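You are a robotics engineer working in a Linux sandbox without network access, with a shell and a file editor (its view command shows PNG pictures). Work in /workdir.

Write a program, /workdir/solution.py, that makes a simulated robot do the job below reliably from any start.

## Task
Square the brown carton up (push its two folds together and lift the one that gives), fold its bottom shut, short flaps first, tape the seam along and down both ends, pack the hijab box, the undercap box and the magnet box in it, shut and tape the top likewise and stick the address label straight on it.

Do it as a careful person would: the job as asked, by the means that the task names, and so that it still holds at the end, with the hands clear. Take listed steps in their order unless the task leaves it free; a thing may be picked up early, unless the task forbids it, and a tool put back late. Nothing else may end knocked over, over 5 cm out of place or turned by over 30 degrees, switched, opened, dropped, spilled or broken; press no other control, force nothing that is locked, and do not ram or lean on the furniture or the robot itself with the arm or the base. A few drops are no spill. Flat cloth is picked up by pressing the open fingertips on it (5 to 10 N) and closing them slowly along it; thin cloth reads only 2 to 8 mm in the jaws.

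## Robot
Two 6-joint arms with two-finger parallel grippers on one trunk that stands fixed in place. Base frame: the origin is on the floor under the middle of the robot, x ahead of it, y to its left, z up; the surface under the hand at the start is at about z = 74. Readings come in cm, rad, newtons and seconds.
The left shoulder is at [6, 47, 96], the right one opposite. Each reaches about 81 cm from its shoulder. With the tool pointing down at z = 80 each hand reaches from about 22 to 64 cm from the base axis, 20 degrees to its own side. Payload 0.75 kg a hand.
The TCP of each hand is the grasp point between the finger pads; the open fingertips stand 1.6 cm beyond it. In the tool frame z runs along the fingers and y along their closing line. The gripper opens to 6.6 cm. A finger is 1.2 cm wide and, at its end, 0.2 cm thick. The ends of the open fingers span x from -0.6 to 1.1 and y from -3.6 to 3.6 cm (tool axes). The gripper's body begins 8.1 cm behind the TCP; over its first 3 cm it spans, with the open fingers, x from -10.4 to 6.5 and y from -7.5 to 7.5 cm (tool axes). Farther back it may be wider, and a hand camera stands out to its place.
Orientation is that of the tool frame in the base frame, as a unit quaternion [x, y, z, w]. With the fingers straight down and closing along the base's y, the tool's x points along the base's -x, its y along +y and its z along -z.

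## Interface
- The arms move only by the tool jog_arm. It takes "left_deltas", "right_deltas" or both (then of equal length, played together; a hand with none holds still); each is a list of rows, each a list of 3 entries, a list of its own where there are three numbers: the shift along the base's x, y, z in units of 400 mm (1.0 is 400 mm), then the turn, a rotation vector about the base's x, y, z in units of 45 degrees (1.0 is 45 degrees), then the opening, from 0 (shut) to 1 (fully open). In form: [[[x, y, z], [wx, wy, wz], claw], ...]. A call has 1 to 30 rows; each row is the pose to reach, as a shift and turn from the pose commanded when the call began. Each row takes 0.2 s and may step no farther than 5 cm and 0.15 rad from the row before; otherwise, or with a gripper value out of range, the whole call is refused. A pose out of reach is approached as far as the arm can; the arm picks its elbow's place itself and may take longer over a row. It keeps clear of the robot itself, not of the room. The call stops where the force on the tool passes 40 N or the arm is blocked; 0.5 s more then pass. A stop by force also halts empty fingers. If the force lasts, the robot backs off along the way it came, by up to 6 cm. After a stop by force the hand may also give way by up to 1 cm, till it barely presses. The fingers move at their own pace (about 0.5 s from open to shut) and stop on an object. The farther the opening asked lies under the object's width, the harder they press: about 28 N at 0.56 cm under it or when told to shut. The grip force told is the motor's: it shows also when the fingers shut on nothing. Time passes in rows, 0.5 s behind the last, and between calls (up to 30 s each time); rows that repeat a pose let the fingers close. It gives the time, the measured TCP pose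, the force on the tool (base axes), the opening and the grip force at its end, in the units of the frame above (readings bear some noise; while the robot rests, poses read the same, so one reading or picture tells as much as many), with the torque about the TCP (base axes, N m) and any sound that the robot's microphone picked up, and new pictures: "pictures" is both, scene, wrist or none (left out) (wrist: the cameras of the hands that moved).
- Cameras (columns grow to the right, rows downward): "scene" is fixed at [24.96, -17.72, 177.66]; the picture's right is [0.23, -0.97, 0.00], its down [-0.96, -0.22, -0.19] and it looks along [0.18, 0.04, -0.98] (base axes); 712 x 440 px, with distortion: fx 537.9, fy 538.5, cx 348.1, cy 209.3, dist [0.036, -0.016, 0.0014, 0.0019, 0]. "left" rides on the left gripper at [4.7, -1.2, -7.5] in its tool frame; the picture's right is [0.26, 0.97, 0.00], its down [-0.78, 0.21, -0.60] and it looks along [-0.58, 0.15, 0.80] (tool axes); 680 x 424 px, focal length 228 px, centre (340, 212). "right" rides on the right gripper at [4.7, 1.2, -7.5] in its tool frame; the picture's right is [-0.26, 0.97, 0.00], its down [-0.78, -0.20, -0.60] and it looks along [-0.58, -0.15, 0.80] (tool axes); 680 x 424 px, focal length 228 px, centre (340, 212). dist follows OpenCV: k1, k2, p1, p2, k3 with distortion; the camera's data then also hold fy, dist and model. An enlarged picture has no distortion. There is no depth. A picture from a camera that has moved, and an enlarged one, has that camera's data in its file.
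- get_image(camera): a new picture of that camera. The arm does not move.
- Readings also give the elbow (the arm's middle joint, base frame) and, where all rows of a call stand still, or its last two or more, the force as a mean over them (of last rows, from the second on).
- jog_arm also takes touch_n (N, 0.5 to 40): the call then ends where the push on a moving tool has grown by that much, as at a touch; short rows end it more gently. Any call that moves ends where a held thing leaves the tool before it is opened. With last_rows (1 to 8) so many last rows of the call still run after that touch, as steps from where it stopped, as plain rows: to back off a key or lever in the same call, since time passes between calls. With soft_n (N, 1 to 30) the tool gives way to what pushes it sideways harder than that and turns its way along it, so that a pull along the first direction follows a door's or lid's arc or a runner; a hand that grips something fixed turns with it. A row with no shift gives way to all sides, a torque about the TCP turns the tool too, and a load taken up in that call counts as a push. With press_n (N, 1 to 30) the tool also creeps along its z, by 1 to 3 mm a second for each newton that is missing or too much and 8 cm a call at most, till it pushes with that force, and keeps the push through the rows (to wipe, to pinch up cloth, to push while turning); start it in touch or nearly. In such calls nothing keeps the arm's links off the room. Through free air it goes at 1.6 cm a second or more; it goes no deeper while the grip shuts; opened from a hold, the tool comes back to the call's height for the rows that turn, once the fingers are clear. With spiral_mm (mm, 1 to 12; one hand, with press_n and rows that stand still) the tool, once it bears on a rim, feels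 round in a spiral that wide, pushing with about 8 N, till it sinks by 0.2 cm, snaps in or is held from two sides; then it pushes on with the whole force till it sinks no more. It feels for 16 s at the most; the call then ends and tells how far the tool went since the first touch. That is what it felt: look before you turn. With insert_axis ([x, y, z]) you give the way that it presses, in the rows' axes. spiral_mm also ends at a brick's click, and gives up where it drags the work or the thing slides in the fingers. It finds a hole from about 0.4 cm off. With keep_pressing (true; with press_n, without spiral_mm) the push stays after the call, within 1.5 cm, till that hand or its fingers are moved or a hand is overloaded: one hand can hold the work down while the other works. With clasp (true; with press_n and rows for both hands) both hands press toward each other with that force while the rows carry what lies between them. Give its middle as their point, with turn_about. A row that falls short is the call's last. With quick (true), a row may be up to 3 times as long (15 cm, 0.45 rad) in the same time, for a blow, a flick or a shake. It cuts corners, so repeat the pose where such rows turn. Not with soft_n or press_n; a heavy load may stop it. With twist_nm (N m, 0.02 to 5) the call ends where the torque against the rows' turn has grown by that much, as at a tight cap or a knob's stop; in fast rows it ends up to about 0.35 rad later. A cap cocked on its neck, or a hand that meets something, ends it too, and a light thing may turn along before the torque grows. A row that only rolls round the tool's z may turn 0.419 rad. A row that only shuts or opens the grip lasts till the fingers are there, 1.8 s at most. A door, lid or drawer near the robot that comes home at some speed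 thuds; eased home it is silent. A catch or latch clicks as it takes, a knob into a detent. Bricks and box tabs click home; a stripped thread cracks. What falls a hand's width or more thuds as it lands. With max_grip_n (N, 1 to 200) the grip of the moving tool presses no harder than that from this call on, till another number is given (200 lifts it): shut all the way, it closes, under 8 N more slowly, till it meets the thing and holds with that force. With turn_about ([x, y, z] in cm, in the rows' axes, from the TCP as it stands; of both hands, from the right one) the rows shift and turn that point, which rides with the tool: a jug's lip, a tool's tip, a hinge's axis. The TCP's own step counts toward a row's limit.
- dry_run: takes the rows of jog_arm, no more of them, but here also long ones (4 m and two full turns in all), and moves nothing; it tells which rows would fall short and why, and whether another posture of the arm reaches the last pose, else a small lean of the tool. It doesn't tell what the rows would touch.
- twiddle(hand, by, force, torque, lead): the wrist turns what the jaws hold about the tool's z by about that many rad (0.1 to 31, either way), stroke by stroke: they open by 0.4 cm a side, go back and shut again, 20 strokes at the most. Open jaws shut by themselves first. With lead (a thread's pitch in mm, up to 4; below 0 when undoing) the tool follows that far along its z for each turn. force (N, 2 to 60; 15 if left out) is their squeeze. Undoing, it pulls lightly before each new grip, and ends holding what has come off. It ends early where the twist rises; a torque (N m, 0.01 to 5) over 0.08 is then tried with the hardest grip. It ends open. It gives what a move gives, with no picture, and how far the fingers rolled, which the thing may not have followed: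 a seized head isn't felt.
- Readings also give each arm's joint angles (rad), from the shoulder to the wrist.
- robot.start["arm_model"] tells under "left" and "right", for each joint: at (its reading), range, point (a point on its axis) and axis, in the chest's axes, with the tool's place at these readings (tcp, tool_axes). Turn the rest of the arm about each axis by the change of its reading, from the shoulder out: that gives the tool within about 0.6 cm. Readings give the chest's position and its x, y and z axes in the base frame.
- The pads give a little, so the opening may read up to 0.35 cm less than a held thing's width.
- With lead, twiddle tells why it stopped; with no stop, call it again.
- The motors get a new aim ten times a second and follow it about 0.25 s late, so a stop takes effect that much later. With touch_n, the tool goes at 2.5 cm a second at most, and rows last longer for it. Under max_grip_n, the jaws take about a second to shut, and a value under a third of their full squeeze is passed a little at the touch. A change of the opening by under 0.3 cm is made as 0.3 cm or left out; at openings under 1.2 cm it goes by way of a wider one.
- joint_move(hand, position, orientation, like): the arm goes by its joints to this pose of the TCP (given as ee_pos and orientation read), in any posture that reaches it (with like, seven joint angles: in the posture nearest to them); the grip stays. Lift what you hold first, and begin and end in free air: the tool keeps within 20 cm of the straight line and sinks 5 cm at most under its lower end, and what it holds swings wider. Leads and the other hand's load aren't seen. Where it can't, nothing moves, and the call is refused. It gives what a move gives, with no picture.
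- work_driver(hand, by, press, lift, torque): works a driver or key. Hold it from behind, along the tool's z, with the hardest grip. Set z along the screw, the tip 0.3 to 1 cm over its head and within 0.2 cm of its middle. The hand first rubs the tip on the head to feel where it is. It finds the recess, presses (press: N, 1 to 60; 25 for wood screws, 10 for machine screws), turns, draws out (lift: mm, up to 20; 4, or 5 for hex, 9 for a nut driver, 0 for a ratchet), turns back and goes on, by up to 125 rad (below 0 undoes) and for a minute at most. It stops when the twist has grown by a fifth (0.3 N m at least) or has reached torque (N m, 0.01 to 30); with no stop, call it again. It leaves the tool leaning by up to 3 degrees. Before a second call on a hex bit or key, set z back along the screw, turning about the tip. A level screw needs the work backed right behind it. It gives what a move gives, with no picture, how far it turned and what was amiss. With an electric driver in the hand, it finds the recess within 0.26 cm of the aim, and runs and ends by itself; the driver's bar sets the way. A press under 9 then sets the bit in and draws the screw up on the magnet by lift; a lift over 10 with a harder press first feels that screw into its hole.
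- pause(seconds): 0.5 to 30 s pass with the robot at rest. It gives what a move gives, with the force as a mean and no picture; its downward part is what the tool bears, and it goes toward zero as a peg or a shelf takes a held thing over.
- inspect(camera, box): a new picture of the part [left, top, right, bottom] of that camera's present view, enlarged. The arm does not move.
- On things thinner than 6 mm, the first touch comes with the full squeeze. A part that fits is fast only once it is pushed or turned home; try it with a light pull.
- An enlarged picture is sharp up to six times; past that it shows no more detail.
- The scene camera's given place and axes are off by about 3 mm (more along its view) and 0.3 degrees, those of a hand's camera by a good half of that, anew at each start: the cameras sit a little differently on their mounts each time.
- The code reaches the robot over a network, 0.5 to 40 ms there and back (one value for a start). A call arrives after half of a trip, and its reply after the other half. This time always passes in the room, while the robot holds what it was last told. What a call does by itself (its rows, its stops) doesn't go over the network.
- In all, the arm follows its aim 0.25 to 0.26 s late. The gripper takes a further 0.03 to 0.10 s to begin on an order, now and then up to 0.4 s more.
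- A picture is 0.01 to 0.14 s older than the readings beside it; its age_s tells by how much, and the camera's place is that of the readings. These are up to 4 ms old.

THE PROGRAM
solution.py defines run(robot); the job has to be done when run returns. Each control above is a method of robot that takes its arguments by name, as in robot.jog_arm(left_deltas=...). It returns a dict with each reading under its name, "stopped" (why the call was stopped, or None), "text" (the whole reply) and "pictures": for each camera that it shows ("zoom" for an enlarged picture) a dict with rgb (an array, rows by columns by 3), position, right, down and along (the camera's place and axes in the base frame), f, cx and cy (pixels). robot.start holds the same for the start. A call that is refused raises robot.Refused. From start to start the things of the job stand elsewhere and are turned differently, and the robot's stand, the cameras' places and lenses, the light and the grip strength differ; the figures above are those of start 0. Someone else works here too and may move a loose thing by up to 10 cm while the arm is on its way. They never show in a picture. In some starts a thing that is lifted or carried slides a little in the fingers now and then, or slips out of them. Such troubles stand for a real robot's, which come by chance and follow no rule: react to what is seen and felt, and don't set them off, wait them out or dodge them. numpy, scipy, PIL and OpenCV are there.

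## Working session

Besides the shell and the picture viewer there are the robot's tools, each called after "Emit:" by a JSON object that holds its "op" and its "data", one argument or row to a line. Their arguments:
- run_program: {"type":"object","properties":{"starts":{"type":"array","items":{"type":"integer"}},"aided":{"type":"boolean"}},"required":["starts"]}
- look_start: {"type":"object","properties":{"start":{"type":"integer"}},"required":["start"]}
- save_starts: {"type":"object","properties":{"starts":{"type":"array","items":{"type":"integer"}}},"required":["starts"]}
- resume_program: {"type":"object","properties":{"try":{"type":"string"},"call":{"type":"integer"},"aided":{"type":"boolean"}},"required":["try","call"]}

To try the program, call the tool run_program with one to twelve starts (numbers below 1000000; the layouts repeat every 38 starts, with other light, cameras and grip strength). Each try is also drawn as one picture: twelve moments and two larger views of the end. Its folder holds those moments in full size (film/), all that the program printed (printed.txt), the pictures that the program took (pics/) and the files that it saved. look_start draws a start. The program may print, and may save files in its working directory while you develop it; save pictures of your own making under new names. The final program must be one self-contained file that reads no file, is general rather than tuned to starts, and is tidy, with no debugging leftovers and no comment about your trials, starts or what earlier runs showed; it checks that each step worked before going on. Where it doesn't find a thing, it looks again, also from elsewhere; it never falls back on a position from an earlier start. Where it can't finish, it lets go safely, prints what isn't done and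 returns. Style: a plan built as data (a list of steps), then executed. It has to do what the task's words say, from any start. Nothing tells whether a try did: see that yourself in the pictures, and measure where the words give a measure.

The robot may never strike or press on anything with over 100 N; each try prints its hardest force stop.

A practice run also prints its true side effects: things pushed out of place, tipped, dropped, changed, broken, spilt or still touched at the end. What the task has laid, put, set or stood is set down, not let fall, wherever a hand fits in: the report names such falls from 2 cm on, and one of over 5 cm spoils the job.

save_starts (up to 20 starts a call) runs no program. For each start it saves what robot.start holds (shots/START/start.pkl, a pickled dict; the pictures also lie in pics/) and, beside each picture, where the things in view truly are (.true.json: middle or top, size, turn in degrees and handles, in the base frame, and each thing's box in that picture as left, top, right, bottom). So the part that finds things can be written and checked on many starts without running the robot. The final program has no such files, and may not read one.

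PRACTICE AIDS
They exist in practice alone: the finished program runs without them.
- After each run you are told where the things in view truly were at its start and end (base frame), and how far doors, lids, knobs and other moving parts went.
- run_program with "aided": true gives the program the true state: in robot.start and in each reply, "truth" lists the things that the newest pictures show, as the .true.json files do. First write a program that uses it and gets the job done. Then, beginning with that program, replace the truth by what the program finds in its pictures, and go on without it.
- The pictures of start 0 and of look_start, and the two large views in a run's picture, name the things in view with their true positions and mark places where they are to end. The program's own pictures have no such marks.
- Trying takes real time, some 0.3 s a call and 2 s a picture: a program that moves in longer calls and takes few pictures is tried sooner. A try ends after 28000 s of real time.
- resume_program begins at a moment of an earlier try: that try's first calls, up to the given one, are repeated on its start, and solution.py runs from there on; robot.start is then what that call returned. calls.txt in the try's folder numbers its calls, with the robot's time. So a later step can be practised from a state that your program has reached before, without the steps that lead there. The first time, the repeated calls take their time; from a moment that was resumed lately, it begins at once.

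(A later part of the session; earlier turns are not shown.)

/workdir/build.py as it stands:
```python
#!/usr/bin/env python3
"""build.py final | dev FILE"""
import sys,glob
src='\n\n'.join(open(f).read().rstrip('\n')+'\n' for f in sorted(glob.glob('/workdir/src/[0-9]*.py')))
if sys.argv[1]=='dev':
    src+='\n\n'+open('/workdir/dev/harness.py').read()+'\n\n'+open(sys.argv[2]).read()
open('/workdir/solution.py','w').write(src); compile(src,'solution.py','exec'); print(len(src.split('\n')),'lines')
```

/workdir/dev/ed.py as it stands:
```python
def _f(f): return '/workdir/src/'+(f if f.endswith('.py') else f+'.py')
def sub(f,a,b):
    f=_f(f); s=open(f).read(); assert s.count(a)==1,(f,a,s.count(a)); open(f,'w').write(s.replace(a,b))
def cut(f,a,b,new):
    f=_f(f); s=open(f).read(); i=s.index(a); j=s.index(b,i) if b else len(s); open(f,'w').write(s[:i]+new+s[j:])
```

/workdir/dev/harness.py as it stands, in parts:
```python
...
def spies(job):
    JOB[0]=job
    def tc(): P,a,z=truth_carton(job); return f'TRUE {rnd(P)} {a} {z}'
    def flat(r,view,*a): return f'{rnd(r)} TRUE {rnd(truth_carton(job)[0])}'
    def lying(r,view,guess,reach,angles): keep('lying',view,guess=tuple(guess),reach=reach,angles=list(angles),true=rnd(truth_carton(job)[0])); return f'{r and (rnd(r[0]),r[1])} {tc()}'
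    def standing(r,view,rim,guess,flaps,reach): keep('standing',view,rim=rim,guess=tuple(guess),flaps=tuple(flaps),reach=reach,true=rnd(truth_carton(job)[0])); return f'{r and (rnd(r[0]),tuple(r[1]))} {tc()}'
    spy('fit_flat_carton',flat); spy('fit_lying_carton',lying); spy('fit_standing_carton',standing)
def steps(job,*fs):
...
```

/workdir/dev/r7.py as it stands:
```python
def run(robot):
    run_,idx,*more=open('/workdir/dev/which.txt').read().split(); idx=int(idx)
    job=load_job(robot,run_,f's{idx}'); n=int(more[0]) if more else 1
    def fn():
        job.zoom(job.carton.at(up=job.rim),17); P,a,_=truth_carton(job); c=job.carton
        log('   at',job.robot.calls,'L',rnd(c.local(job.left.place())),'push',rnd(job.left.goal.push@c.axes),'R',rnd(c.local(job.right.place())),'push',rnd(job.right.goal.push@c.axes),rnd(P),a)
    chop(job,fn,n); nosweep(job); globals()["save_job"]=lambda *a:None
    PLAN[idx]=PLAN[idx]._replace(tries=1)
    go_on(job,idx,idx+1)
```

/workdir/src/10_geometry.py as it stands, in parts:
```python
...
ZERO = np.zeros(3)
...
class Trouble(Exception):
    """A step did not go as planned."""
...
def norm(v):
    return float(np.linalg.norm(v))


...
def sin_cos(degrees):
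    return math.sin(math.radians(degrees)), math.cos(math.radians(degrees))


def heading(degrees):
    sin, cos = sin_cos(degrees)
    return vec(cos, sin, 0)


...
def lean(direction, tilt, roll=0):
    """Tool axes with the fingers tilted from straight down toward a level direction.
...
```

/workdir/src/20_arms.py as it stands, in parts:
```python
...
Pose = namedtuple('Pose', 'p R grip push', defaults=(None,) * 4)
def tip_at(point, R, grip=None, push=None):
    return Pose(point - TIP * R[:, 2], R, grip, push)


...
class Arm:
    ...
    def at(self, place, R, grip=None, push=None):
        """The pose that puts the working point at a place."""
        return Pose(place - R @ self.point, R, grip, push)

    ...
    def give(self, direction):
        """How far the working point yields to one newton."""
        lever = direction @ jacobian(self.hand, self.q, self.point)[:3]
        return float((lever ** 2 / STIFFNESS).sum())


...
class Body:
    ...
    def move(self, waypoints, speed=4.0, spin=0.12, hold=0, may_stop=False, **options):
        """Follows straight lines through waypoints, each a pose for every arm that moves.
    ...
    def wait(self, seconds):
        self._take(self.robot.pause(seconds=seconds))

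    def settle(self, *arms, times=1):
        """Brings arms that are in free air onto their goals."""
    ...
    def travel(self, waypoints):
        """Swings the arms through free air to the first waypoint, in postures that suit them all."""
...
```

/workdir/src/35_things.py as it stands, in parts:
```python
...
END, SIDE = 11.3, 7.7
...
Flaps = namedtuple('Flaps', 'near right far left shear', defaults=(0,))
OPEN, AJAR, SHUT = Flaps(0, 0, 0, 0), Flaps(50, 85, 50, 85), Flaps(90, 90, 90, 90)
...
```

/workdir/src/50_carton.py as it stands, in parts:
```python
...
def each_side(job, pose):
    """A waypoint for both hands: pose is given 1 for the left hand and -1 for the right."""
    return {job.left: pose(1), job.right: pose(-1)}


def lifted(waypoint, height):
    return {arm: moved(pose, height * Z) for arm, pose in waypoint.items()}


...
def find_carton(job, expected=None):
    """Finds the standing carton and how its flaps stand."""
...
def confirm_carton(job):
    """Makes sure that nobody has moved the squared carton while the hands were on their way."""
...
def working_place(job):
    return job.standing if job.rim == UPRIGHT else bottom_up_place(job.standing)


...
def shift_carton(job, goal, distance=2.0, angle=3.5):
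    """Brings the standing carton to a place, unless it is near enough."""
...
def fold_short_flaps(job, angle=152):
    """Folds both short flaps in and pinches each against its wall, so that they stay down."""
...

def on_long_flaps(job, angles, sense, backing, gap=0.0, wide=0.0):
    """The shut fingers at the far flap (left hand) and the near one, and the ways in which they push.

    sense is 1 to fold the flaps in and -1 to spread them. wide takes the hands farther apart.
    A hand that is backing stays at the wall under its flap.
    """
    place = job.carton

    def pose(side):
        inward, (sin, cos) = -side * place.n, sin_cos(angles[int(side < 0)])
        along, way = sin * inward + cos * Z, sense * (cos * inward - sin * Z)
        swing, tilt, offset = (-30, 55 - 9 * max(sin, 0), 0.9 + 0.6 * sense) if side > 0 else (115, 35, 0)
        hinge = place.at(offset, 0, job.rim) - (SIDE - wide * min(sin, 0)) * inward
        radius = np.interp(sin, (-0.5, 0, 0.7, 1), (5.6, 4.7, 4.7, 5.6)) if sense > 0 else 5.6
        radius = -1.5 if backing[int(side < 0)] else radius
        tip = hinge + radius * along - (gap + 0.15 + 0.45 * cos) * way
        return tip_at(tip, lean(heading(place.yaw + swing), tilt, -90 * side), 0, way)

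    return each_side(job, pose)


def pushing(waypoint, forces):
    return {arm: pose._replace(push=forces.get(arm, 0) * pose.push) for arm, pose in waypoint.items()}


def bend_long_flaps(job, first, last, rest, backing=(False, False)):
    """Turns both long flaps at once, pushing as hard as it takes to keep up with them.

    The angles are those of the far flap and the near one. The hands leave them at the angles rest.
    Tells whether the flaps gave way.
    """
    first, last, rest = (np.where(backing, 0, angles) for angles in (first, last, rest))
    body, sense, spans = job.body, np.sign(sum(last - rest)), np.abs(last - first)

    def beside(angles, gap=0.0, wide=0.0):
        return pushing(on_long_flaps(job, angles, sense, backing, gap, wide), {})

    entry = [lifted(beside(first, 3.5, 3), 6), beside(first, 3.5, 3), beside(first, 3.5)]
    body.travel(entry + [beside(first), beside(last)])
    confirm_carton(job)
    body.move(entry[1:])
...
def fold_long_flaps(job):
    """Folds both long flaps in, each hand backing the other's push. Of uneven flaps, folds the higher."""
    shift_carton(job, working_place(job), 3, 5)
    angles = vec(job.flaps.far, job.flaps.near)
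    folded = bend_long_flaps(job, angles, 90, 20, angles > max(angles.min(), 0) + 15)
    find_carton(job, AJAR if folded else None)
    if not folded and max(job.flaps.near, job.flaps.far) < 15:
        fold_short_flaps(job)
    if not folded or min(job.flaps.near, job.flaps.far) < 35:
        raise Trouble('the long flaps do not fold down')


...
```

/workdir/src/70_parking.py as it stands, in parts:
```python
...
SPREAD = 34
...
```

View /workdir/v/a.png

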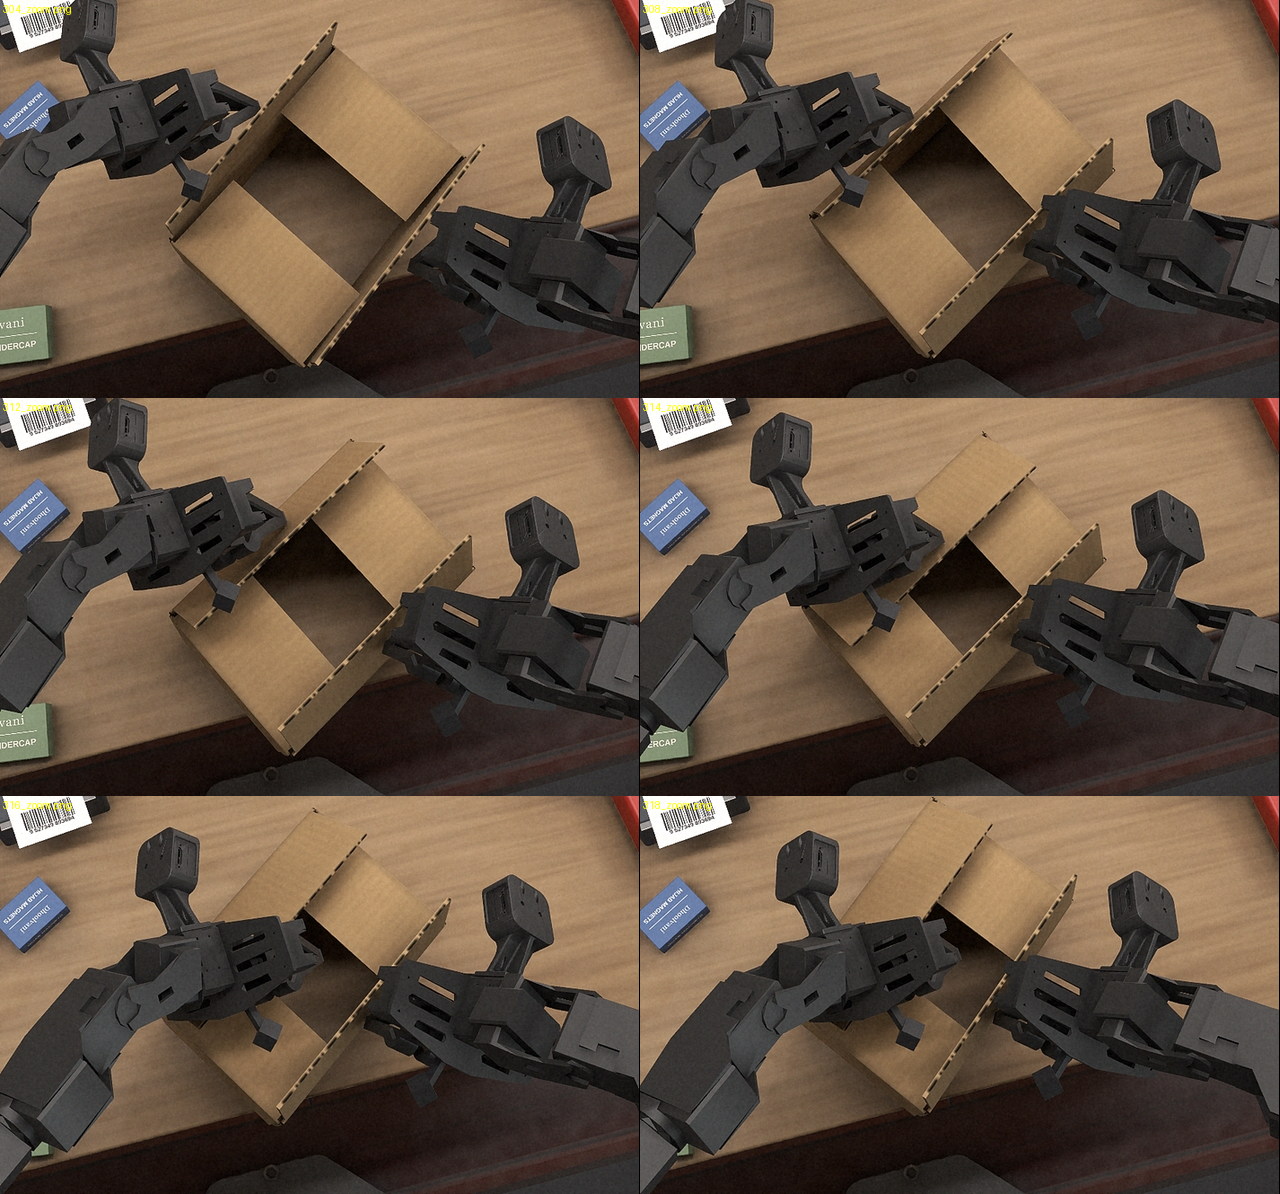

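```bash
cd /workdir; for s in 5 10 15; do echo STEP $s; for d in runs/14[0-9]_* runs/15[0-9]_*; do awk -v s=$s -v d=$(basename $d) '/^>>/{on=($2==s)} on&&/fit_standing/{l=$0; if(!f)f=$0} /^>>/&&!on&&l{print d, f " => " l; l="";f=""}' $d/log.txt 2>/dev/null; done | sed -E "s/fit_standing_carton//g; s/'//g; s/\(\[[^]]*\], \([^)]*\)\) TRUE//g; s/\b(lw|rw|bw): -?[0-9]+,? ?//g; s/\([0-9.]+, [0-9.]+\) [0-9.]+s//g; s/ +/ /g; s/\.0\b//g" | cut -c1-200; done
```

```text
STEP 5
146_start0 [36.5, -5.7, -54] {fbf: -1, rbf: 92, } => [37, -5.3, -55] {fbf: 53, rbf: 92, } 
146_start2 [37, -5.9, -54] {fbf: -1, rbf: 92, } => [37.4, -5.6, -55] {fbf: 53, rbf: 92, bbf: 53} 
146_start4 [36.3, -5.6, -52] {fbf: -1, rbf: 92, } => [36.5, -5.6, -52] {fbf: 53, rbf: 92, bbf: 53} 
146_start6 [35.8, -7.3, -54] {lbf: 93} => [36.3, -6.8, -55] {lbf: 93} 
146_start9 [37.2, -5.9, -54] {fbf: -1, rbf: 90, } => [37.5, -5.6, -55] {fbf: 53, rbf: 90, bbf: 53} 
148_start5 [36, -5.9, -50] {fbf: -1, rbf: 99, ftf: 1, bbf: -1} => [36.1, -6.2, -53] {fbf: 53, rbf: 89, bbf: 53, ftf: 1, } 
151_start10 [37, -6, -56] {fbf: 1, rbf: 92, } => [37.5, -5.7, -58] {fbf: 53, rbf: 92, } 
151_start11 [36.6, -5.9, -53] {fbf: -1, rbf: 92, rtf: 0} => [37.5, -5.6, -54] {fbf: 53, rbf: 92, bbf: 53, } 
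151_start13 [35.9, -7.6, -52] {fbf: -1, rbf: 91, rtf: 0} => [36, -7.4, -55] {fbf: 53, rbf: 91, bbf: 53} 
151_start14 [36.7, -6, -52] {fbf: -1, rbf: 93, } => [37.3, -5.5, -52] {fbf: 53, rbf: 92, } 
151_start6 [36, -7.8, -55] {lbf: 93} => [36.5, -7, -56] {lbf: 93} 
151_start9 [36.5, -5.5, -53] {fbf: -1, rbf: 92, } => [37.5, -4.9, -54] {fbf: 53, rbf: 91, } 
153_start11 [37, -5.9, -54] {fbf: -1, rbf: 93, rtf: 0} => [37.7, -5.5, -54] {fbf: 53, rbf: 93, bbf: 53} 
153_start12 [36.3, -5.2, -51] {fbf: -1, rbf: 89, lbf: 91, rtf: 0, ftf: 1, bbf: -1, ltf: 0} => [36.6, -4.9, -53] {fbf: 50, rbf: 89, lbf: 91, bbf: 53, rtf: 0, ftf: 1, ltf: 0} 
153_start17 [36.8, -6, -53] {fbf: -1, rbf: 88, } => [37.4, -5.7, -55] {fbf: 53, rbf: 88, } 
153_start31 [37.8, -7.9, -52] {fbf: -1, rbf: 93, ftf: 1, lbf: 92, bbf: -1, rtf: 0} => [39, -7.4, -55] {fbf: 53, rbf: 93, bbf: 53, ftf: -1, lbf: 92} 
153_start5 [36.5, -6.6, -48] {fbf: -1, rbf: 99, ftf: 1, rtf: 0, lbf: 99} => [37.4, -6.6, -53] {fbf: 53, rbf: 92, bbf: 53, ftf: -1, lbf: 93, } 
159_start18 [37.6, -6, -54] {fbf: -1, rbf: 93, rtf: 0, ftf: 1, } => [38.3, -5.5, -57] {fbf: 53, rbf: 92, bbf: 53, ftf: -2} 
159_start19 [36.1, -6.1, -52] {fbf: -1, rbf: 91, } => [36.4, -5.8, -54] {fbf: 53, rbf: 91, bbf: 53} 
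159_start20 [36.5, -5.6, -53] {fbf: -1, rbf: 93, } => [37.1, -4.9, -53] {fbf: 53, rbf: 93, } 
159_start5 [37.2, -6.1, -53] {fbf: 1, rbf: 99, rtf: 0, ftf: 1, } => [32.9, -8.1, -63] {rbf: 88, fbf: 40, bbf: 37, lbf: 93, ftf: 2, } 
STEP 10
146_start0 [42, -9.6, -74] {rtf: 0, btf: 1, } => [36.9, -6.6, -46] {btf: -43, rtf: 0, } 
146_start2 [42, -6.6, -75] {rtf: 0, btf: 1, } => [36.2, -4.5, -46] {btf: -41, rtf: 0, ltf: 0} 
146_start4 [42, -6.7, -74] {rtf: 0, btf: 1, } => [35.9, -4.4, -47] {btf: -42, rtf: 0, ltf: 0, } 
151_start10 [42.3, -3.5, -74] {rtf: 0, btf: 0, ltf: 0} => [37.6, -5.8, -48] {btf: -43, rtf: 0, } 
151_start11 [41.8, -3.7, -75] {rtf: 0, btf: 0, ltf: 0, } => [36.6, -4.6, -45] {btf: -40, rtf: 0, ltf: 0, } 
151_start13 [42.3, -6.6, -75] {rtf: 0, btf: 0, } => [35.1, -8.1, -48] {btf: -40, rtf: 0, } 
151_start14 [41.1, -9.5, -75] {rtf: 0, btf: 0, } => [35.8, -4.9, -48] {btf: -38, rtf: 0, } 
151_start6 [41.6, -9.5, -75] {btf: 0, rtf: 0} => [34.6, -8.7, -51] {ltf: 0} 
151_start9 [40.9, -9.7, -75] {rtf: 0, btf: 1, } => [36.8, -4.1, -49] {btf: -41, rtf: 0, ltf: 0} 
153_start11 [42.1, -3.6, -75] {rtf: 0, btf: 1, ltf: 0, } => [36.3, -4.4, -46] {btf: -40, rtf: 0, ltf: 0} 
153_start17 [41.4, -9.9, -75] {rtf: 0, btf: 0, } => [36.4, -4.5, -45] {btf: -40, rtf: 0, } 
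153_start31 [41.3, -9.5, -74] {rtf: 0, btf: 1, ftf: 0} => [36.7, -8.5, -47] {btf: -41, rtf: 0, } 
153_start5 [39.1, -12.9, -72] {rtf: 0, btf: 1, ftf: 1, rbf: 90} => [36.4, -4.5, -47] {btf: -39, rtf: 0, ltf: 0, } 
159_start18 [42.5, -6.7, -75] {rtf: 0, btf: 0, ltf: 0} => [36.4, -4.5, -46] {btf: -40, rtf: 0, ltf: 0, } 
159_start19 [42.7, -6.8, -74] {rtf: 0, btf: 1, } => [35, -4.9, -50] {btf: -36, rtf: 0, ltf: 0} 
159_start20 [40.5, -9.7, -74] {rtf: 0, btf: 1, } => [35.3, -4.7, -48] {btf: -39, rtf: 0, } 
STEP 15
146_start0 [38.7, -6.8, -48] {btf: -42, rtf: 90, } => [37.3, -5.8, -48] {btf: 53, rtf: 90, } 
146_start2 [36.6, -4.9, -45] {btf: -41, rtf: 90, } => [35.6, -5.9, -46] {btf: 52, rtf: 90, } 
146_start4 [36.4, -4.5, -46] {btf: -41, rtf: 88, } => [36.6, -4.5, -50] {btf: 52, rtf: 89, } 
151_start10 [37.6, -5.7, -46] {btf: -43, rtf: 91, } => [37.9, -5.6, -46] {btf: 53, rtf: 91, } 
151_start13 [35.5, -8.3, -48] {btf: -40, rtf: 90, } => [35.4, -8.7, -48] {btf: 52, rtf: 90, ftf: 53} 
151_start14 [36.1, -5.1, -48] {btf: -38, rtf: 90, } => [36.1, -5.2, -48] {btf: 52, rtf: 90, } 
151_start6 [34.4, -8.6, -51] {} => [34.2, -8.9, -51] {} 
151_start9 [36.9, -4.1, -49] {btf: -40, rtf: 90, } => [36.6, -4.9, -51] {btf: 52, rtf: 90, } 
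153_start11 [36.4, -4.6, -45] {btf: -40, rtf: 92, } => [36.7, -4.8, -48] {btf: 53, rtf: 91, ftf: 53} 
153_start17 [36.7, -4.6, -44] {btf: -40, rtf: 91, } => [37, -4.3, -47] {btf: 52, rtf: 91, } 
153_start31 [37.1, -8.7, -53] {btf: -41, rtf: 92, } => [36.6, -9.6, -56] {btf: 53, rtf: 92, ftf: 53, ltf: 88} 
159_start18 [36.9, -4.6, -45] {btf: -40, rtf: 91, } => [36.7, -4.3, -49] {btf: 52, rtf: 91, ftf: 53} 
159_start19 [34.9, -4.9, -50] {btf: -36, rtf: 88, } => [35.1, -4.7, -51] {btf: 50, rtf: 89, } 
159_start20 [35.6, -4.9, -46] {btf: -39, rtf: 91, } => [35.9, -4.6, -48] {btf: 52, rtf: 90, } 
```

```bash
cd /workdir; for d in runs/15[0-9]_*; do awk '/^>>/{on=($2==5||$2==15)} on&&/fit_standing/{l=$0} /^>>/&&!on&&l{print l; l=""}' $d/log.txt; done | sed -E 's/.*\], \(([^)]*)\)\).*/\1/' | awk -F, '{print $1,$3}' | sort | uniq -c; sed -n 1,172p src/35_things.py
```

```text
      1 42  36
     16 50  50
      5 50  54
      3 54  50
      1 54  54
# --------------------------------------------------------------------------------------------
# The things of the job
# --------------------------------------------------------------------------------------------

Box = namedtuple('Box', 'name size colour')
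HIJAB = Box('hijab box', (13.5, 5.5, 3.8), PINK)
UNDERCAP = Box('undercap box', (10.0, 5.0, 3.4), GREEN)
MAGNET = Box('magnet box', (6.5, 4.5, 2.6), BLUE)
BOXES = (HIJAB, UNDERCAP, MAGNET)

LABEL_SIZE = (11.4, 7.6)
FEEDER_HEIGHT = 7.5

# The carton's place is the middle of the wall that it lies on, or else of its footprint.
LENGTH, WIDTH, HEIGHT, FLAP = 22.0, 15.0, 10.1, 7.6
END, SIDE = 11.3, 7.7
TUBE = HEIGHT / 2 + FLAP
BANDS = ((-TUBE, -HEIGHT / 2), (-HEIGHT / 2, HEIGHT / 2), (HEIGHT / 2, TUBE))

# The height of the long flaps' hinges as the carton stands on its open top flaps or on its bottom.
BOTTOM_UP, UPRIGHT = 17.65, 10.45

# How far each upper flap is folded in from upright, and how far the walls are out of square.
Flaps = namedtuple('Flaps', 'near right far left shear', defaults=(0,))
OPEN, AJAR, SHUT = Flaps(0, 0, 0, 0), Flaps(50, 85, 50, 85), Flaps(90, 90, 90, 90)

# The tape gun lies on its side, its length along u.
GUN_MIDDLE = 2.9
GUN_ROLL = vec(3.9, 0.7, 0)
GUN_ROLLER = vec(14.2, -5.0, GUN_MIDDLE)


def flat_carton():
    folds = (-LENGTH / 2, WIDTH - LENGTH / 2, LENGTH / 2 + WIDTH)
    return [slab(along, across, 0.9 + 0.2 * (along[0] > 0))
            for along in zip(folds, folds[1:]) for across in BANDS]


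def lying_carton(angle):
    """The carton on a long wall, with its short walls raised by that angle."""
    sin, cos = sin_cos(angle)
    side = (WIDTH + 0.2) * vec(cos, 0, sin)
    left, right = vec(0.1 - END, 0, 0.2), vec(END - 0.1, 0, 0.2)
    folds = (left, right, right + side, left + side, left)
    return [plate(a + low * Y, b + low * Y, (high - low) * Y)
            for a, b in zip(folds, folds[1:]) for low, high in BANDS]


def standing_carton(rim, flaps):
    sin, cos = sin_cos(flaps.shear)
    hinges = slab((-END, END), (-SIDE, SIDE), rim) @ np.array([X, vec(sin, cos, 0), Z])
    faces = sides(hinges, HEIGHT)
    if rim == BOTTOM_UP:
        faces += sides(hinges - HEIGHT * Z, FLAP)
    if flaps == SHUT:
        return faces + [hinges]
    for a, b, angle, drop in zip(hinges, np.roll(hinges, -1, axis=0), flaps, (0, 0.35, 0, 0.35)):
        (sin, cos), slot = sin_cos(angle), 0.5 * unit(b - a)
        if not drop or min(flaps.near, flaps.far) < 80:
            reach = FLAP * (sin * np.cross(Z, unit(b - a)) + cos * Z)
            faces.append(plate(a + slot - drop * Z, b - slot - drop * Z, reach))
    return faces


def lying_gun():
    """The outline of the gun's red parts, the handle and the hub."""
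    handle = slab((-15.3, -2.3), (-2.9, -0.7), GUN_MIDDLE + 0.9)
    return [handle, ring(GUN_ROLL + (GUN_MIDDLE + 2.6) * Z, 3.6)]


def label_face(up):
    length, width = LABEL_SIZE
    return [slab((-length / 2, length / 2), (-width / 2, width / 2), up)]


def blobs(view, colour, up, area, region=((20, 78), (-72, 55))):
    """The places of the largest patches of a colour at a height, of about that area or less."""
    points = grid(*region, TABLE + up)
    mask = ndimage.binary_closing(view.sample(view.likeness(colour), points) > 0.5, iterations=2)
    labels, count = ndimage.label(ndimage.binary_opening(mask, iterations=2))
    patches = [points[labels == index + 1][:, :2] for index in range(count)]
    patches = [p for p in patches if 0.25 * area < len(p) / 4 < 3.2 * area]
    return [Place(*p.mean(axis=0), bearing(np.linalg.eigh(np.cov(p.T))[1][:, 1]))
            for p in sorted(patches, key=len, reverse=True)[:4]]


def box_top(box, foot=0.0):
    length, width, height = box.size
    return grid((0.4 - length / 2, length / 2 - 0.4), (0.4 - width / 2, width / 2 - 0.4),
                foot + height, 0.3)


def fit_box(view, box, guess, reach, swing, foot=0.0):
    """The place of a box near a guess and how sure that is, or None if it is not there."""
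    place, score = Edges(view, box.colour).fit(cuboid(box.size, foot), guess, reach, swing)
    like, seen = view.share(box.colour, place.world(box_top(box, foot)))
    return (place, score * like) if like > 0.7 and seen > 0.25 and score > 0.25 else None


def spot_box(view, box):
    length, width, height = box.size
    fits = [fit_box(view, box, guess, 3, 90)
            for guess in blobs(view, box.colour, height, length * width, ((22, 70), (-45, 48)))]
    fits = [fit for fit in fits if fit]
    return max(fits, key=lambda fit: fit[1])[0] if fits else None


def fit_flat_carton(view, guess, reach, swing):
    place, score = Edges(view).fit(flat_carton(), guess, reach, swing)
    return place if score > 0.38 else None


def fit_lying_carton(view, guess, reach, angles):
    """The place of the lying carton and the angle of its short walls, or None."""
    edges, angle, place = Edges(view), angles[len(angles) // 2], guess
    for _ in range(3):
        place, _ = edges.fit(lying_carton(angle), place, reach, 3 * reach)
        options = [(place.shifted(share * WIDTH * (sin_cos(angle)[1] - sin_cos(other)[1])), other)
                   for other in angles for share in (0, 0.5, 1)]
        place, angle = max(options, key=lambda option: edges.evidence(lying_carton(option[1]), option[0]))
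        reach = 1
    return (place, angle) if edges.evidence(lying_carton(angle), place) > 18 else None


def fit_standing_carton(view, rim, guess, expected, reach):
    """The place of the standing carton and the angles of its flaps, or None."""
    edges = Edges(view)

    def merit(flaps, place):
        surprise = sum(min(abs(a - b) / 10, 4) for a, b in zip(flaps[:4], expected))
        return edges.evidence(standing_carton(rim, flaps), place) - surprise

    def fit(flaps, place, reach):
        place, _ = edges.fit(standing_carton(rim, flaps), place, reach, 2.5 * reach)
        return merit(flaps, place), place, flaps

    loose = rim == BOTTOM_UP and expected.left < 45
    _, place, flaps = max(fit(expected._replace(shear=shear), guess, reach)
                          for shear in ((-24, -16, -8, 0, 8, 16, 24) if loose else (0,)))
    for name in () if expected == SHUT else ('near', 'far', 'right', 'left'):
        options = [flaps] + [flaps._replace(**{name: angle}) for angle in range(-90, 91, 6)]
        flaps = max(options, key=lambda option: merit(option, place))
    evidence, place, flaps = fit(flaps, place, 1)
    return (place, flaps) if evidence > 26 else None


def fit_gun(view, guess, reach, swing):
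    place, score = Edges(view, RED).fit(lying_gun(), guess, reach, swing)
    return place if score > 0.38 else None


def spot_gun(view):
    """The gun wherever it lies on the robot's right, and whichever way it is turned."""
    edges = Edges(view, RED)
    fits = [edges.fit(lying_gun(), patch, 11, 180)
            for patch in blobs(view, RED, 2 * GUN_MIDDLE, 40, ((22, 72), (-78, 5)))]
    place, score = max(fits, key=lambda fit: fit[1], default=(None, 0))
    return place._replace(yaw=wrap(place.yaw)) if score > 0.5 else None


def spot_label(view):
    """The label on its dark feeder. u points from the label's free end into the feeder."""
    fits = []
    for guess in blobs(view, WHITE, FEEDER_HEIGHT, np.prod(LABEL_SIZE), ((42, 80), (-5, 45))):
        place, score = Edges(view, WHITE).fit(label_face(FEEDER_HEIGHT), guess, 3, 90)
        for end in place.both_ways():
            rim = np.vstack([grid((-2, 8), across, FEEDER_HEIGHT).reshape(-1, 3)
                             for across in ((-5.6, -4.6), (4.6, 5.6))])
            dark = (view.sample(view.likeness(GREY), end.world(rim)) > 0.5).mean()
            if score > 0.5 and dark > 0.6 and abs(end.yaw) < 90:
                fits.append((score * dark, end))
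    return max(fits)[1] if fits else None
```

```bash
cd /workdir/dev; python - <<'E'
from ed import *
cut('50_carton','def on_long_flaps(job',None,'''def on_long_flaps(job, angles, sense, backing, gap=0.0, wide=0.0):
    """The shut fingers at the far flap (left hand) and the near one, and the ways in which they push.

    sense is 1 to fold the flaps in and -1 to spread them. wide takes the hands farther apart.
    A hand that is backing stays by the crease, where its push does not turn the flap.
    """
    place = job.carton

    def pose(side):
        inward, (sin, cos) = -side * place.n, sin_cos(angles[int(side < 0)])
        along, way = sin * inward + cos * Z, sense * (cos * inward - sin * Z)
        swing, tilt, offset = (-30, 55 - 9 * max(sin, 0), 0.7 + 0.4 * sense) if side > 0 else (115, 35, 0)
        hinge = place.at(offset, 0, job.rim) - (SIDE - wide * min(sin, 0)) * inward
        radius = np.interp(sin, (-0.5, 0, 0.7, 1), (5.6, 4.9, 4.7, 5.6)) if sense > 0 else 5.6
        radius = 2.0 if backing[int(side < 0)] else radius
        tip = hinge + radius * along - (gap + 0.15 + 0.45 * cos) * way
        return tip_at(tip, lean(heading(place.yaw + swing), tilt, -90 * side), 0, way)

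    return each_side(job, pose)


def pushing(waypoint, forces):
    return {arm: pose._replace(push=forces.get(arm, 0) * pose.push) for arm, pose in waypoint.items()}


def backing_hands(first, last):
    return (first == last) & (np.abs(first) < 25)


def turn_long_flaps(job, first, last, sense):
    """Turns the flaps, pushing as hard as it takes to keep up with them. Tells whether they gave way.

    The hand of a flap that stays keeps the carton from sliding: it backs the flap, or holds it down.
    """
    body, spans, backing = job.body, np.abs(last - first), backing_hands(first, last)
    turning = [arm for arm, span in zip(body.arms, spans) if span]
    holding = {arm: 7.0 for arm, angle in zip(body.arms, first) if angle == 90}
    body.move([pushing(on_long_flaps(job, first, sense, backing, 0.3), holding)], speed=1.5)
    forces = {**dict.fromkeys(body.arms, 4.5), **holding}
    for turned in np.linspace(12, spans.max(), 1 + int(spans.max() / 14)):
        waypoint = on_long_flaps(job, first + sense * np.minimum(turned, spans), sense, backing)
        for _ in range(3):
            for arm in itertools.compress(body.arms, backing):
                forces[arm] = 0.7 * forces[turning[0]] * sin_cos(turned)[1]
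            free = body.move([pushing(waypoint, forces)], speed=1.5, may_stop=True)
            lags = [(waypoint[arm].p - arm.pose.p) @ waypoint[arm].push for arm in turning]
            for arm, lag in zip(turning, lags):
                more = np.clip(0.7 * lag / arm.give(waypoint[arm].push), -2.5, 2.5)
                forces[arm] = float(np.clip(forces[arm] + more, 0, 10))
            if max(lags) < 0.7 or not free:
                break
        if np.mean(lags) > 1.8 or not free:
            return False
    return True


def bend_long_flaps(job, stages, rest):
    """Takes the long flaps through stages, each the angles of the far flap and the near one.

    The hands leave them at the angle rest. Tells whether the flaps gave way.
    """
    body, stages = job.body, np.array(stages, float)
    first, last = stages[0], stages[-1]
    sense = np.sign(sum(last - rest))

    def beside(angles, gap=0.0, wide=0.0, backing=(False, False)):
        return pushing(on_long_flaps(job, angles, sense, backing, gap, wide), {})

    entry = [lifted(beside(first, 3.5, 3), 6), beside(first, 3.5, 3),
             beside(first, 3.5, 0, backing_hands(*stages[:2]))]
    body.travel(entry + [beside(angles) for angles in stages])
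    confirm_carton(job)
    body.move(entry[1:])
    body.settle(job.left, job.right)
    if not all(turn_long_flaps(job, *turn, sense) for turn in zip(stages, stages[1:])):
        body.move([{arm: Pose(arm.pose.p - sense * 2 * arm.goal.push / (norm(arm.goal.push) + 0.1) + 3 * Z, push=ZERO)
                    for arm in body.arms}, entry[0]], speed=1.5)
        return False
    body.wait(10)
    leaving = [beside(angles) for angles in np.linspace(last, rest, 7)] + [lifted(beside((rest, rest), 1), 6)]
    for arms in ([job.left], [job.right]) if sense > 0 else [body.arms]:
        body.move([{arm: waypoint[arm] for arm in arms} for waypoint in leaving], speed=1.5)
    return True


def fold_long_flaps(job):
    """Folds the long flaps in: together if they are spread, else one after the other.

    A fresh crease gives all at once, which would leave a push on the other flap with no backing.
    """
    shift_carton(job, working_place(job), 3, 5)
    far, near = job.flaps.far, job.flaps.near
    halfway = [] if max(far, near) < -20 else [(90, near) if far > near + 15 else (far, 90)]
    folded = bend_long_flaps(job, [(far, near), *halfway, (90, 90)], 20)
    find_carton(job, AJAR if folded else None)
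    if not folded and min(job.flaps.near, job.flaps.far) < 15:
        fold_short_flaps(job)
    if not folded or min(job.flaps.near, job.flaps.far) < 44:
        raise Trouble('the long flaps do not fold down')


def spread_long_flaps(job):
    """Bends the long flaps outward, so that the hand that packs fits between them."""
    shift_carton(job, job.standing)
    bend_long_flaps(job, [np.minimum((job.flaps.far, job.flaps.near), 0), (-66, -74)], -10)
    find_carton(job, Flaps(-SPREAD, 0, -SPREAD, 0))
    if max(job.flaps.near, job.flaps.far) > -20:
        raise Trouble('the long flaps do not stay spread')
''')
sub('50_carton','''        body.move([{arm: Pose(arm.pose.p - sense * 2 * arm.goal.push / (norm(arm.goal.push) + 0.1) + 3 * Z, push=ZERO)
                    for arm in body.arms}, entry[0]], speed=1.5)
''','''        body.move([{arm: Pose(arm.pose.p + Z, push=ZERO) for arm in body.arms}, entry[0]], speed=1.5)
''')
sub('50_carton','''    if not folded and min(job.flaps.near, job.flaps.far) < 15:''','''    if not folded and max(job.flaps.near, job.flaps.far) < 15:''')
E
cd ..; python build.py dev dev/r7.py; echo 159_start5 5 > dev/which.txt
```

```text
3109 lines
```

Emit:
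{"op": "resume_program", "data": {
  "try": "159_start5",
  "call": 252,
  "aided": true
}}

```text
start 5: the program ran to its end; ended at 570 s after 77 calls; force stops 0; side effects: none; picture: runs/161_start5/film.png
truly, at the start (base frame, cm): hijab box middle [34.0, 11.6, 75.9], turned -94.0 degrees; brown carton inside top [51.8, -10.2, 81.8], turned -141.0 degrees; undercap box middle [34.0, 25.9, 75.7], turned -97.0 degrees; magnet box middle [54.8, 19.0, 75.3], turned 121.0 degrees; address label middle [66.2, 14.8, 81.5], turned -83.0 degrees; brown carton back wall middle [43.1, -23.1, 75.1], turned to 178.0 degrees (shut 90.0, open 0.0); brown carton back bottom flap middle [37.4, -16.2, 75.1], turned to 0.0 degrees (shut 90.0, open 0.0); brown carton right bottom flap middle [35.0, -18.7, 74.4], turned to -0.0 degrees (shut 90.0, open 0.0); brown carton back top flap middle [48.7, -30.0, 75.1], turned to 0.0 degrees (shut 90.0, open 0.0); brown carton front bottom flap middle [49.0, -6.7, 74.2], turned to 0.0 degrees (shut 90.0, open 0.0); rung bracket middle [37.5, 35.5, 76.1], turned -94.0 degrees; brown carton left wall middle [57.4, -11.4, 74.8], turned to 2.0 degrees (shut 90.0, open 0.0); brown carton left bottom flap middle [52.0, -4.8, 74.8], turned to 0.0 degrees (shut 90.0, open 0.0); rung bracket middle [43.3, 35.5, 76.1], turned -90.0 degrees; brown carton front top flap middle [60.3, -20.5, 74.2], turned to 0.0 degrees (shut 90.0, open 0.0); brown carton left top flap middle [62.8, -18.0, 74.8], turned to 0.0 degrees (shut 90.0, open 0.0)
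truly, at the end (base frame, cm): brown carton middle [33.7, -9.8, 86.6], turned -52.0 degrees; hijab box middle [58.2, 27.9, 75.9], turned 163.0 degrees; brown carton inside top [39.7, -5.0, 91.1], turned -52.0 degrees; undercap box middle [34.0, 25.9, 75.7], turned -97.0 degrees; magnet box middle [54.8, 19.0, 75.3], turned 121.0 degrees; address label middle [66.2, 14.8, 81.5], turned -83.0 degrees; rung bracket middle [37.5, 35.5, 76.1], turned -94.0 degrees; rung bracket middle [43.3, 35.5, 76.1], turned -90.0 degrees; rung bracket middle [49.1, 35.5, 76.1], turned -86.0 degrees; brown carton left wall middle [33.0, 3.5, 86.6], turned to 87.7 degrees (shut 90.0, open 0.0); rung middle [51.5, 40.7, 75.9], turned 0.0 degrees; brown carton left bottom flap middle [35.2, 0.4, 91.1], turned to 92.9 degrees (shut 90.0, open 0.0); rung middle [51.5, 45.5, 75.9], turned 0.0 degrees; rung bracket middle [54.9, 35.5, 76.1], turned -94.0 degrees; rung rest middle [51.5, 45.5, 75.0], turned -90.0 degrees; rung middle [51.5, 50.3, 75.9], turned 0.0 degrees
truly, parts that move: brown carton back wall turns from 90 (shut) to 0 (open) degrees: 178 at the start, 92.3 to 178 on the way, 92.3 at the end; brown carton back bottom flap turns from 90 (shut) to 0 (open) degrees: 0 at the start, 0 to 85.9 on the way, 45.9 at the end; brown carton right bottom flap turns from 90 (shut) to 0 (open) degrees: -0 at the start, -0 to 98.6 on the way, 88.5 at the end; brown carton back top flap turns from 90 (shut) to 0 (open) degrees: 0 at the start, 0 to 10 on the way, 1 at the end; brown carton front bottom flap turns from 90 (shut) to 0 (open) degrees: 0 at the start, 0 to 15 on the way, 1.4 at the end; brown carton left wall turns from 90 (shut) to 0 (open) degrees: 2 at the start, 2 to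 87.7 on the way, 87.7 at the end; brown carton left bottom flap turns from 90 (shut) to 0 (open) degrees: 0 at the start, 0 to 98.2 on the way, 92.9 at the end; brown carton front top flap turns from 90 (shut) to 0 (open) degrees: 0 at the start, -11.8 to 1 on the way, -1.3 at the end
Trying to fold the long bottom flaps: the long flaps do not fold down.
UNDONE fold the long bottom flaps
```

```bash
cd /workdir; ./lg 161 210 | sed -E 's/push/p/g; s/ (lw|rw|bw): [0-9]+//g' | head -34; ./lg 161 | tail -3
```

```text
/workdir/runs/161_start5
>> 5 fold the long bottom flaps call 252 t=514
   stand ([37.6 -6.3 -55.3] (0 90 0 85 0)) TRUE [37.2 -6.1 -53] {fbf: 1 rbf: 99 ftf: 1} (86.6 90)
   confirm [0.1 0.2 0] 1 0.59 0.59
   at 257 L [1 11.8 22.7] p [0 0 0] R [-0.1 -11.9 22.6] p [0 0 0] [37.2 -6.1 -53] {bbf: 0 fbf: 1 rbf: 99 lbf: 98 btf: 1 ftf: 1}
   at 259 L [1.1 11.8 19.8] p [0 0 0] R [-0.1 -11.9 22.5] p [0 0 0] [37.2 -6.1 -53] {bbf: 0 fbf: 1 rbf: 99 lbf: 98 btf: 1 ftf: 1}
   at 261 L [1.1 11.8 19.6] p [0 0 0] R [-0.1 -11.9 22.4] p [0 0 0] [37.2 -6.1 -53] {bbf: 0 fbf: 1 rbf: 99 lbf: 98 btf: 1 ftf: 1}
   at 263 L [1.2 8.6 19] p [0 0 0] R [0.2 -8.5 22.6] p [0 0 0] [36.6 -6.4 -51] {fbf: 1 rbf: 96 lbf: 96 btf: 1 ftf: 1}
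   at 265 L [1.3 8.3 19.1] p [-0 -3.1 0] R [0.4 -7 22.5] p [0 4.4 -0.9] [37.2 -6.2 -49] {fbf: 11 bbf: 6 rbf: 91 lbf: 94 btf: 1 ftf: 1}
   at 267 L [1.2 9 19] p [-0 -1.7 0] R [0.2 -6.2 22.2] p [0 2.4 -1.1] [37.8 -5.7 -49] {fbf: 13 bbf: 7 rbf: 88 lbf: 93 btf: 4}
   at 269 L [1.2 9.8 19.1] p [-0 -1.5 0] R [0 -5.5 21.5] p [0 2.1 -1.7] [38.4 -5.1 -49] {fbf: 13 bbf: 8 rbf: 88 lbf: 93 btf: 4}
   at 271 L [1.1 10.7 19.1] p [-0 -1.6 0] R [-0.2 -4.5 20.8] p [0 2.3 -2.9] [39.1 -4.5 -49] {fbf: 15 bbf: 9 rbf: 88 lbf: 93 btf: 5 ftf: -1}
   at 273 L [1 11.7 19.2] p [-0 -1.2 0] R [-0.3 -3.9 19.6] p [0 1.8 -3.6] [39.9 -3.7 -49] {fbf: 12 bbf: 11 rbf: 88 lbf: 93 btf: 5 ftf: -2}
   at 275 L [0.9 12.6 19.3] p [-0 -0.4 0] R [-0.4 -3.2 18.6] p [-0 0.6 -2.4] [40.7 -3.2 -50] {fbf: 8 bbf: 13 rbf: 88 lbf: 93 ftf: -4 btf: 4}
   at 277 L [0.8 13.3 19.4] p [-0 -0 0] R [-0.5 -2.3 18.5] p [-0 0 -1.2] [41.3 -2.6 -50] {fbf: 7 bbf: 14 rbf: 88 lbf: 93 ftf: -10 btf: 10}
   at 279 L [1 12.8 22] p [0 0 0] R [-0.5 -2.6 18.6] p [0 0 -7] [41.2 -2.8 -50] {fbf: 4 bbf: 10 lbf: 93 rbf: 88 ftf: -8 btf: 4}
   at 281 L [1.5 4.9 22.8] p [-0 -4.4 -0.9] R [-0.5 -2.5 18.5] p [0 0 -7] [41.3 -2.7 -50] {fbf: 3 bbf: 36 rbf: 88 lbf: 93 ftf: -10 btf: 4}
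   at 283 L [1.3 4.4 22.4] p [-0 -2.2 -1] R [-0.5 -2.4 18.5] p [0 0 -7] [41.2 -2.5 -49] {fbf: 2 bbf: 35 rbf: 88 lbf: 93 ftf: -10 btf: 3}
   at 285 L [1.3 4.6 22.2] p [-0 -0.7 -0.5] R [-0.5 -2.4 18.5] p [0 0 -7] [41.3 -2.5 -49] {fbf: 2 bbf: 36 rbf: 88 lbf: 93 ftf: -11 btf: 4}
   at 287 L [1.3 4.1 21.6] p [-0 -0.4 -0.5] R [-0.5 -2.3 18.5] p [0 0 -7] [41.3 -2.5 -49] {fbf: 2 bbf: 42 rbf: 88 lbf: 93 ftf: -11 btf: 4}
   at 289 L [1.3 3.5 20.5] p [-0 -0.6 -1.2] R [-0.5 -2.3 18.5] p [0 0 -7] [41.3 -2.5 -49] {fbf: 2 bbf: 53 rbf: 89 lbf: 93 ftf: -11 btf: 4}
   at 291 L [1.3 2.9 19.3] p [0 -0.5 -2] R [-0.5 -2.3 18.5] p [0 0 -7] [41.3 -2.5 -49] {fbf: 2 bbf: 66 rbf: 89 lbf: 93 ftf: -11 btf: 4}
   at 293 L [1.3 2.4 17.8] p [0 -0 -2.6] R [-0.5 -2.3 18.5] p [0 0 -7] [41.3 -2.4 -49] {fbf: 2 bbf: 82 rbf: 90 lbf: 93 ftf: -11 btf: 4}
   at 296 L [1.2 2.5 17.3] p [0 0 0] R [-0.5 -2.2 18.5] p [0 0 -7] [41.4 -2.4 -49] {fbf: 2 bbf: 86 rbf: 90 lbf: 93 ftf: -12 btf: 4}
   at 298 L [1.2 2.8 18.6] p [0 0 0] R [-0.5 -2.2 18.5] p [0 0 -7] [41.4 -2.4 -49] {fbf: 2 bbf: 73 rbf: 90 lbf: 93 ftf: -12 btf: 4}
   at 300 L [1.1 3.1 19.5] p [0 0 0] R [-0.5 -2.2 18.5] p [0 0 -7] [41.4 -2.4 -49] {fbf: 2 bbf: 63 rbf: 90 lbf: 93 ftf: -12 btf: 4}
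   at 302 L [1.2 3.5 20.3] p [0 0 0] R [-0.5 -2.2 18.5] p [0 0 -7] [41.4 -2.4 -49] {fbf: 2 bbf: 55 rbf: 89 lbf: 93 ftf: -12 btf: 4}
   at 304 L [1.2 3.9 21] p [0 0 0] R [-0.5 -2.2 18.5] p [0 0 -7] [41.4 -2.4 -49] {fbf: 2 bbf: 50 rbf: 89 lbf: 93 ftf: -12 btf: 4}
   at 306 L [1.3 5 21.6] p [0 0 0] R [-0.5 -2.2 18.5] p [0 0 -7] [41.4 -2.4 -49] {fbf: 2 bbf: 49 rbf: 89 lbf: 93 ftf: -12 btf: 4}
   at 308 L [1.3 5.6 22] p [0 0 0] R [-0.5 -2.2 18.5] p [0 0 -7] [41.4 -2.4 -49] {fbf: 1 bbf: 49 rbf: 89 lbf: 93 ftf: -12 btf: 4}
   at 310 L [1.3 7.6 28] p [0 0 0] R [-0.5 -2.2 18.5] p [0 0 -7] [41.4 -2.4 -49] {fbf: 1 bbf: 46 lbf: 93 rbf: 89 ftf: -12 btf: 4}
   at 312 L [1.3 7.6 28] p [0 0 0] R [-0.5 -2 18.5] p [0 0 0] [41.6 -2.3 -49] {fbf: 1 bbf: 46 lbf: 93 rbf: 89 ftf: -9}
   at 314 L [1.3 7.6 28.1] p [0 0 0] R [0.1 -2.2 18.8] p [0 0 0] [41.6 -2.9 -48] {fbf: 1 bbf: 46 lbf: 93 rbf: 88 ftf: -1}
   at 316 L [1.3 7.6 28.1] p [0 0 0] R [0.1 -2.7 19.9] p [0 0 0] [41 -3.7 -50] {fbf: 1 bbf: 46 lbf: 93 rbf: 88 ftf: -1 btf: 1}
   stand ([40.3 -5.1 -52.8] (0 90 48 85 0)) TRUE [39.6 -5.2 -52] {fbf: 1 rbf: 88 rw: 88 lw: 88 lbf: 93 bbf: 46} (86.6 90)
XX call 328 Trouble(the long flaps do not fold down) fold_long_flaps:1927
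END [fold the long bottom flaps] 570
```

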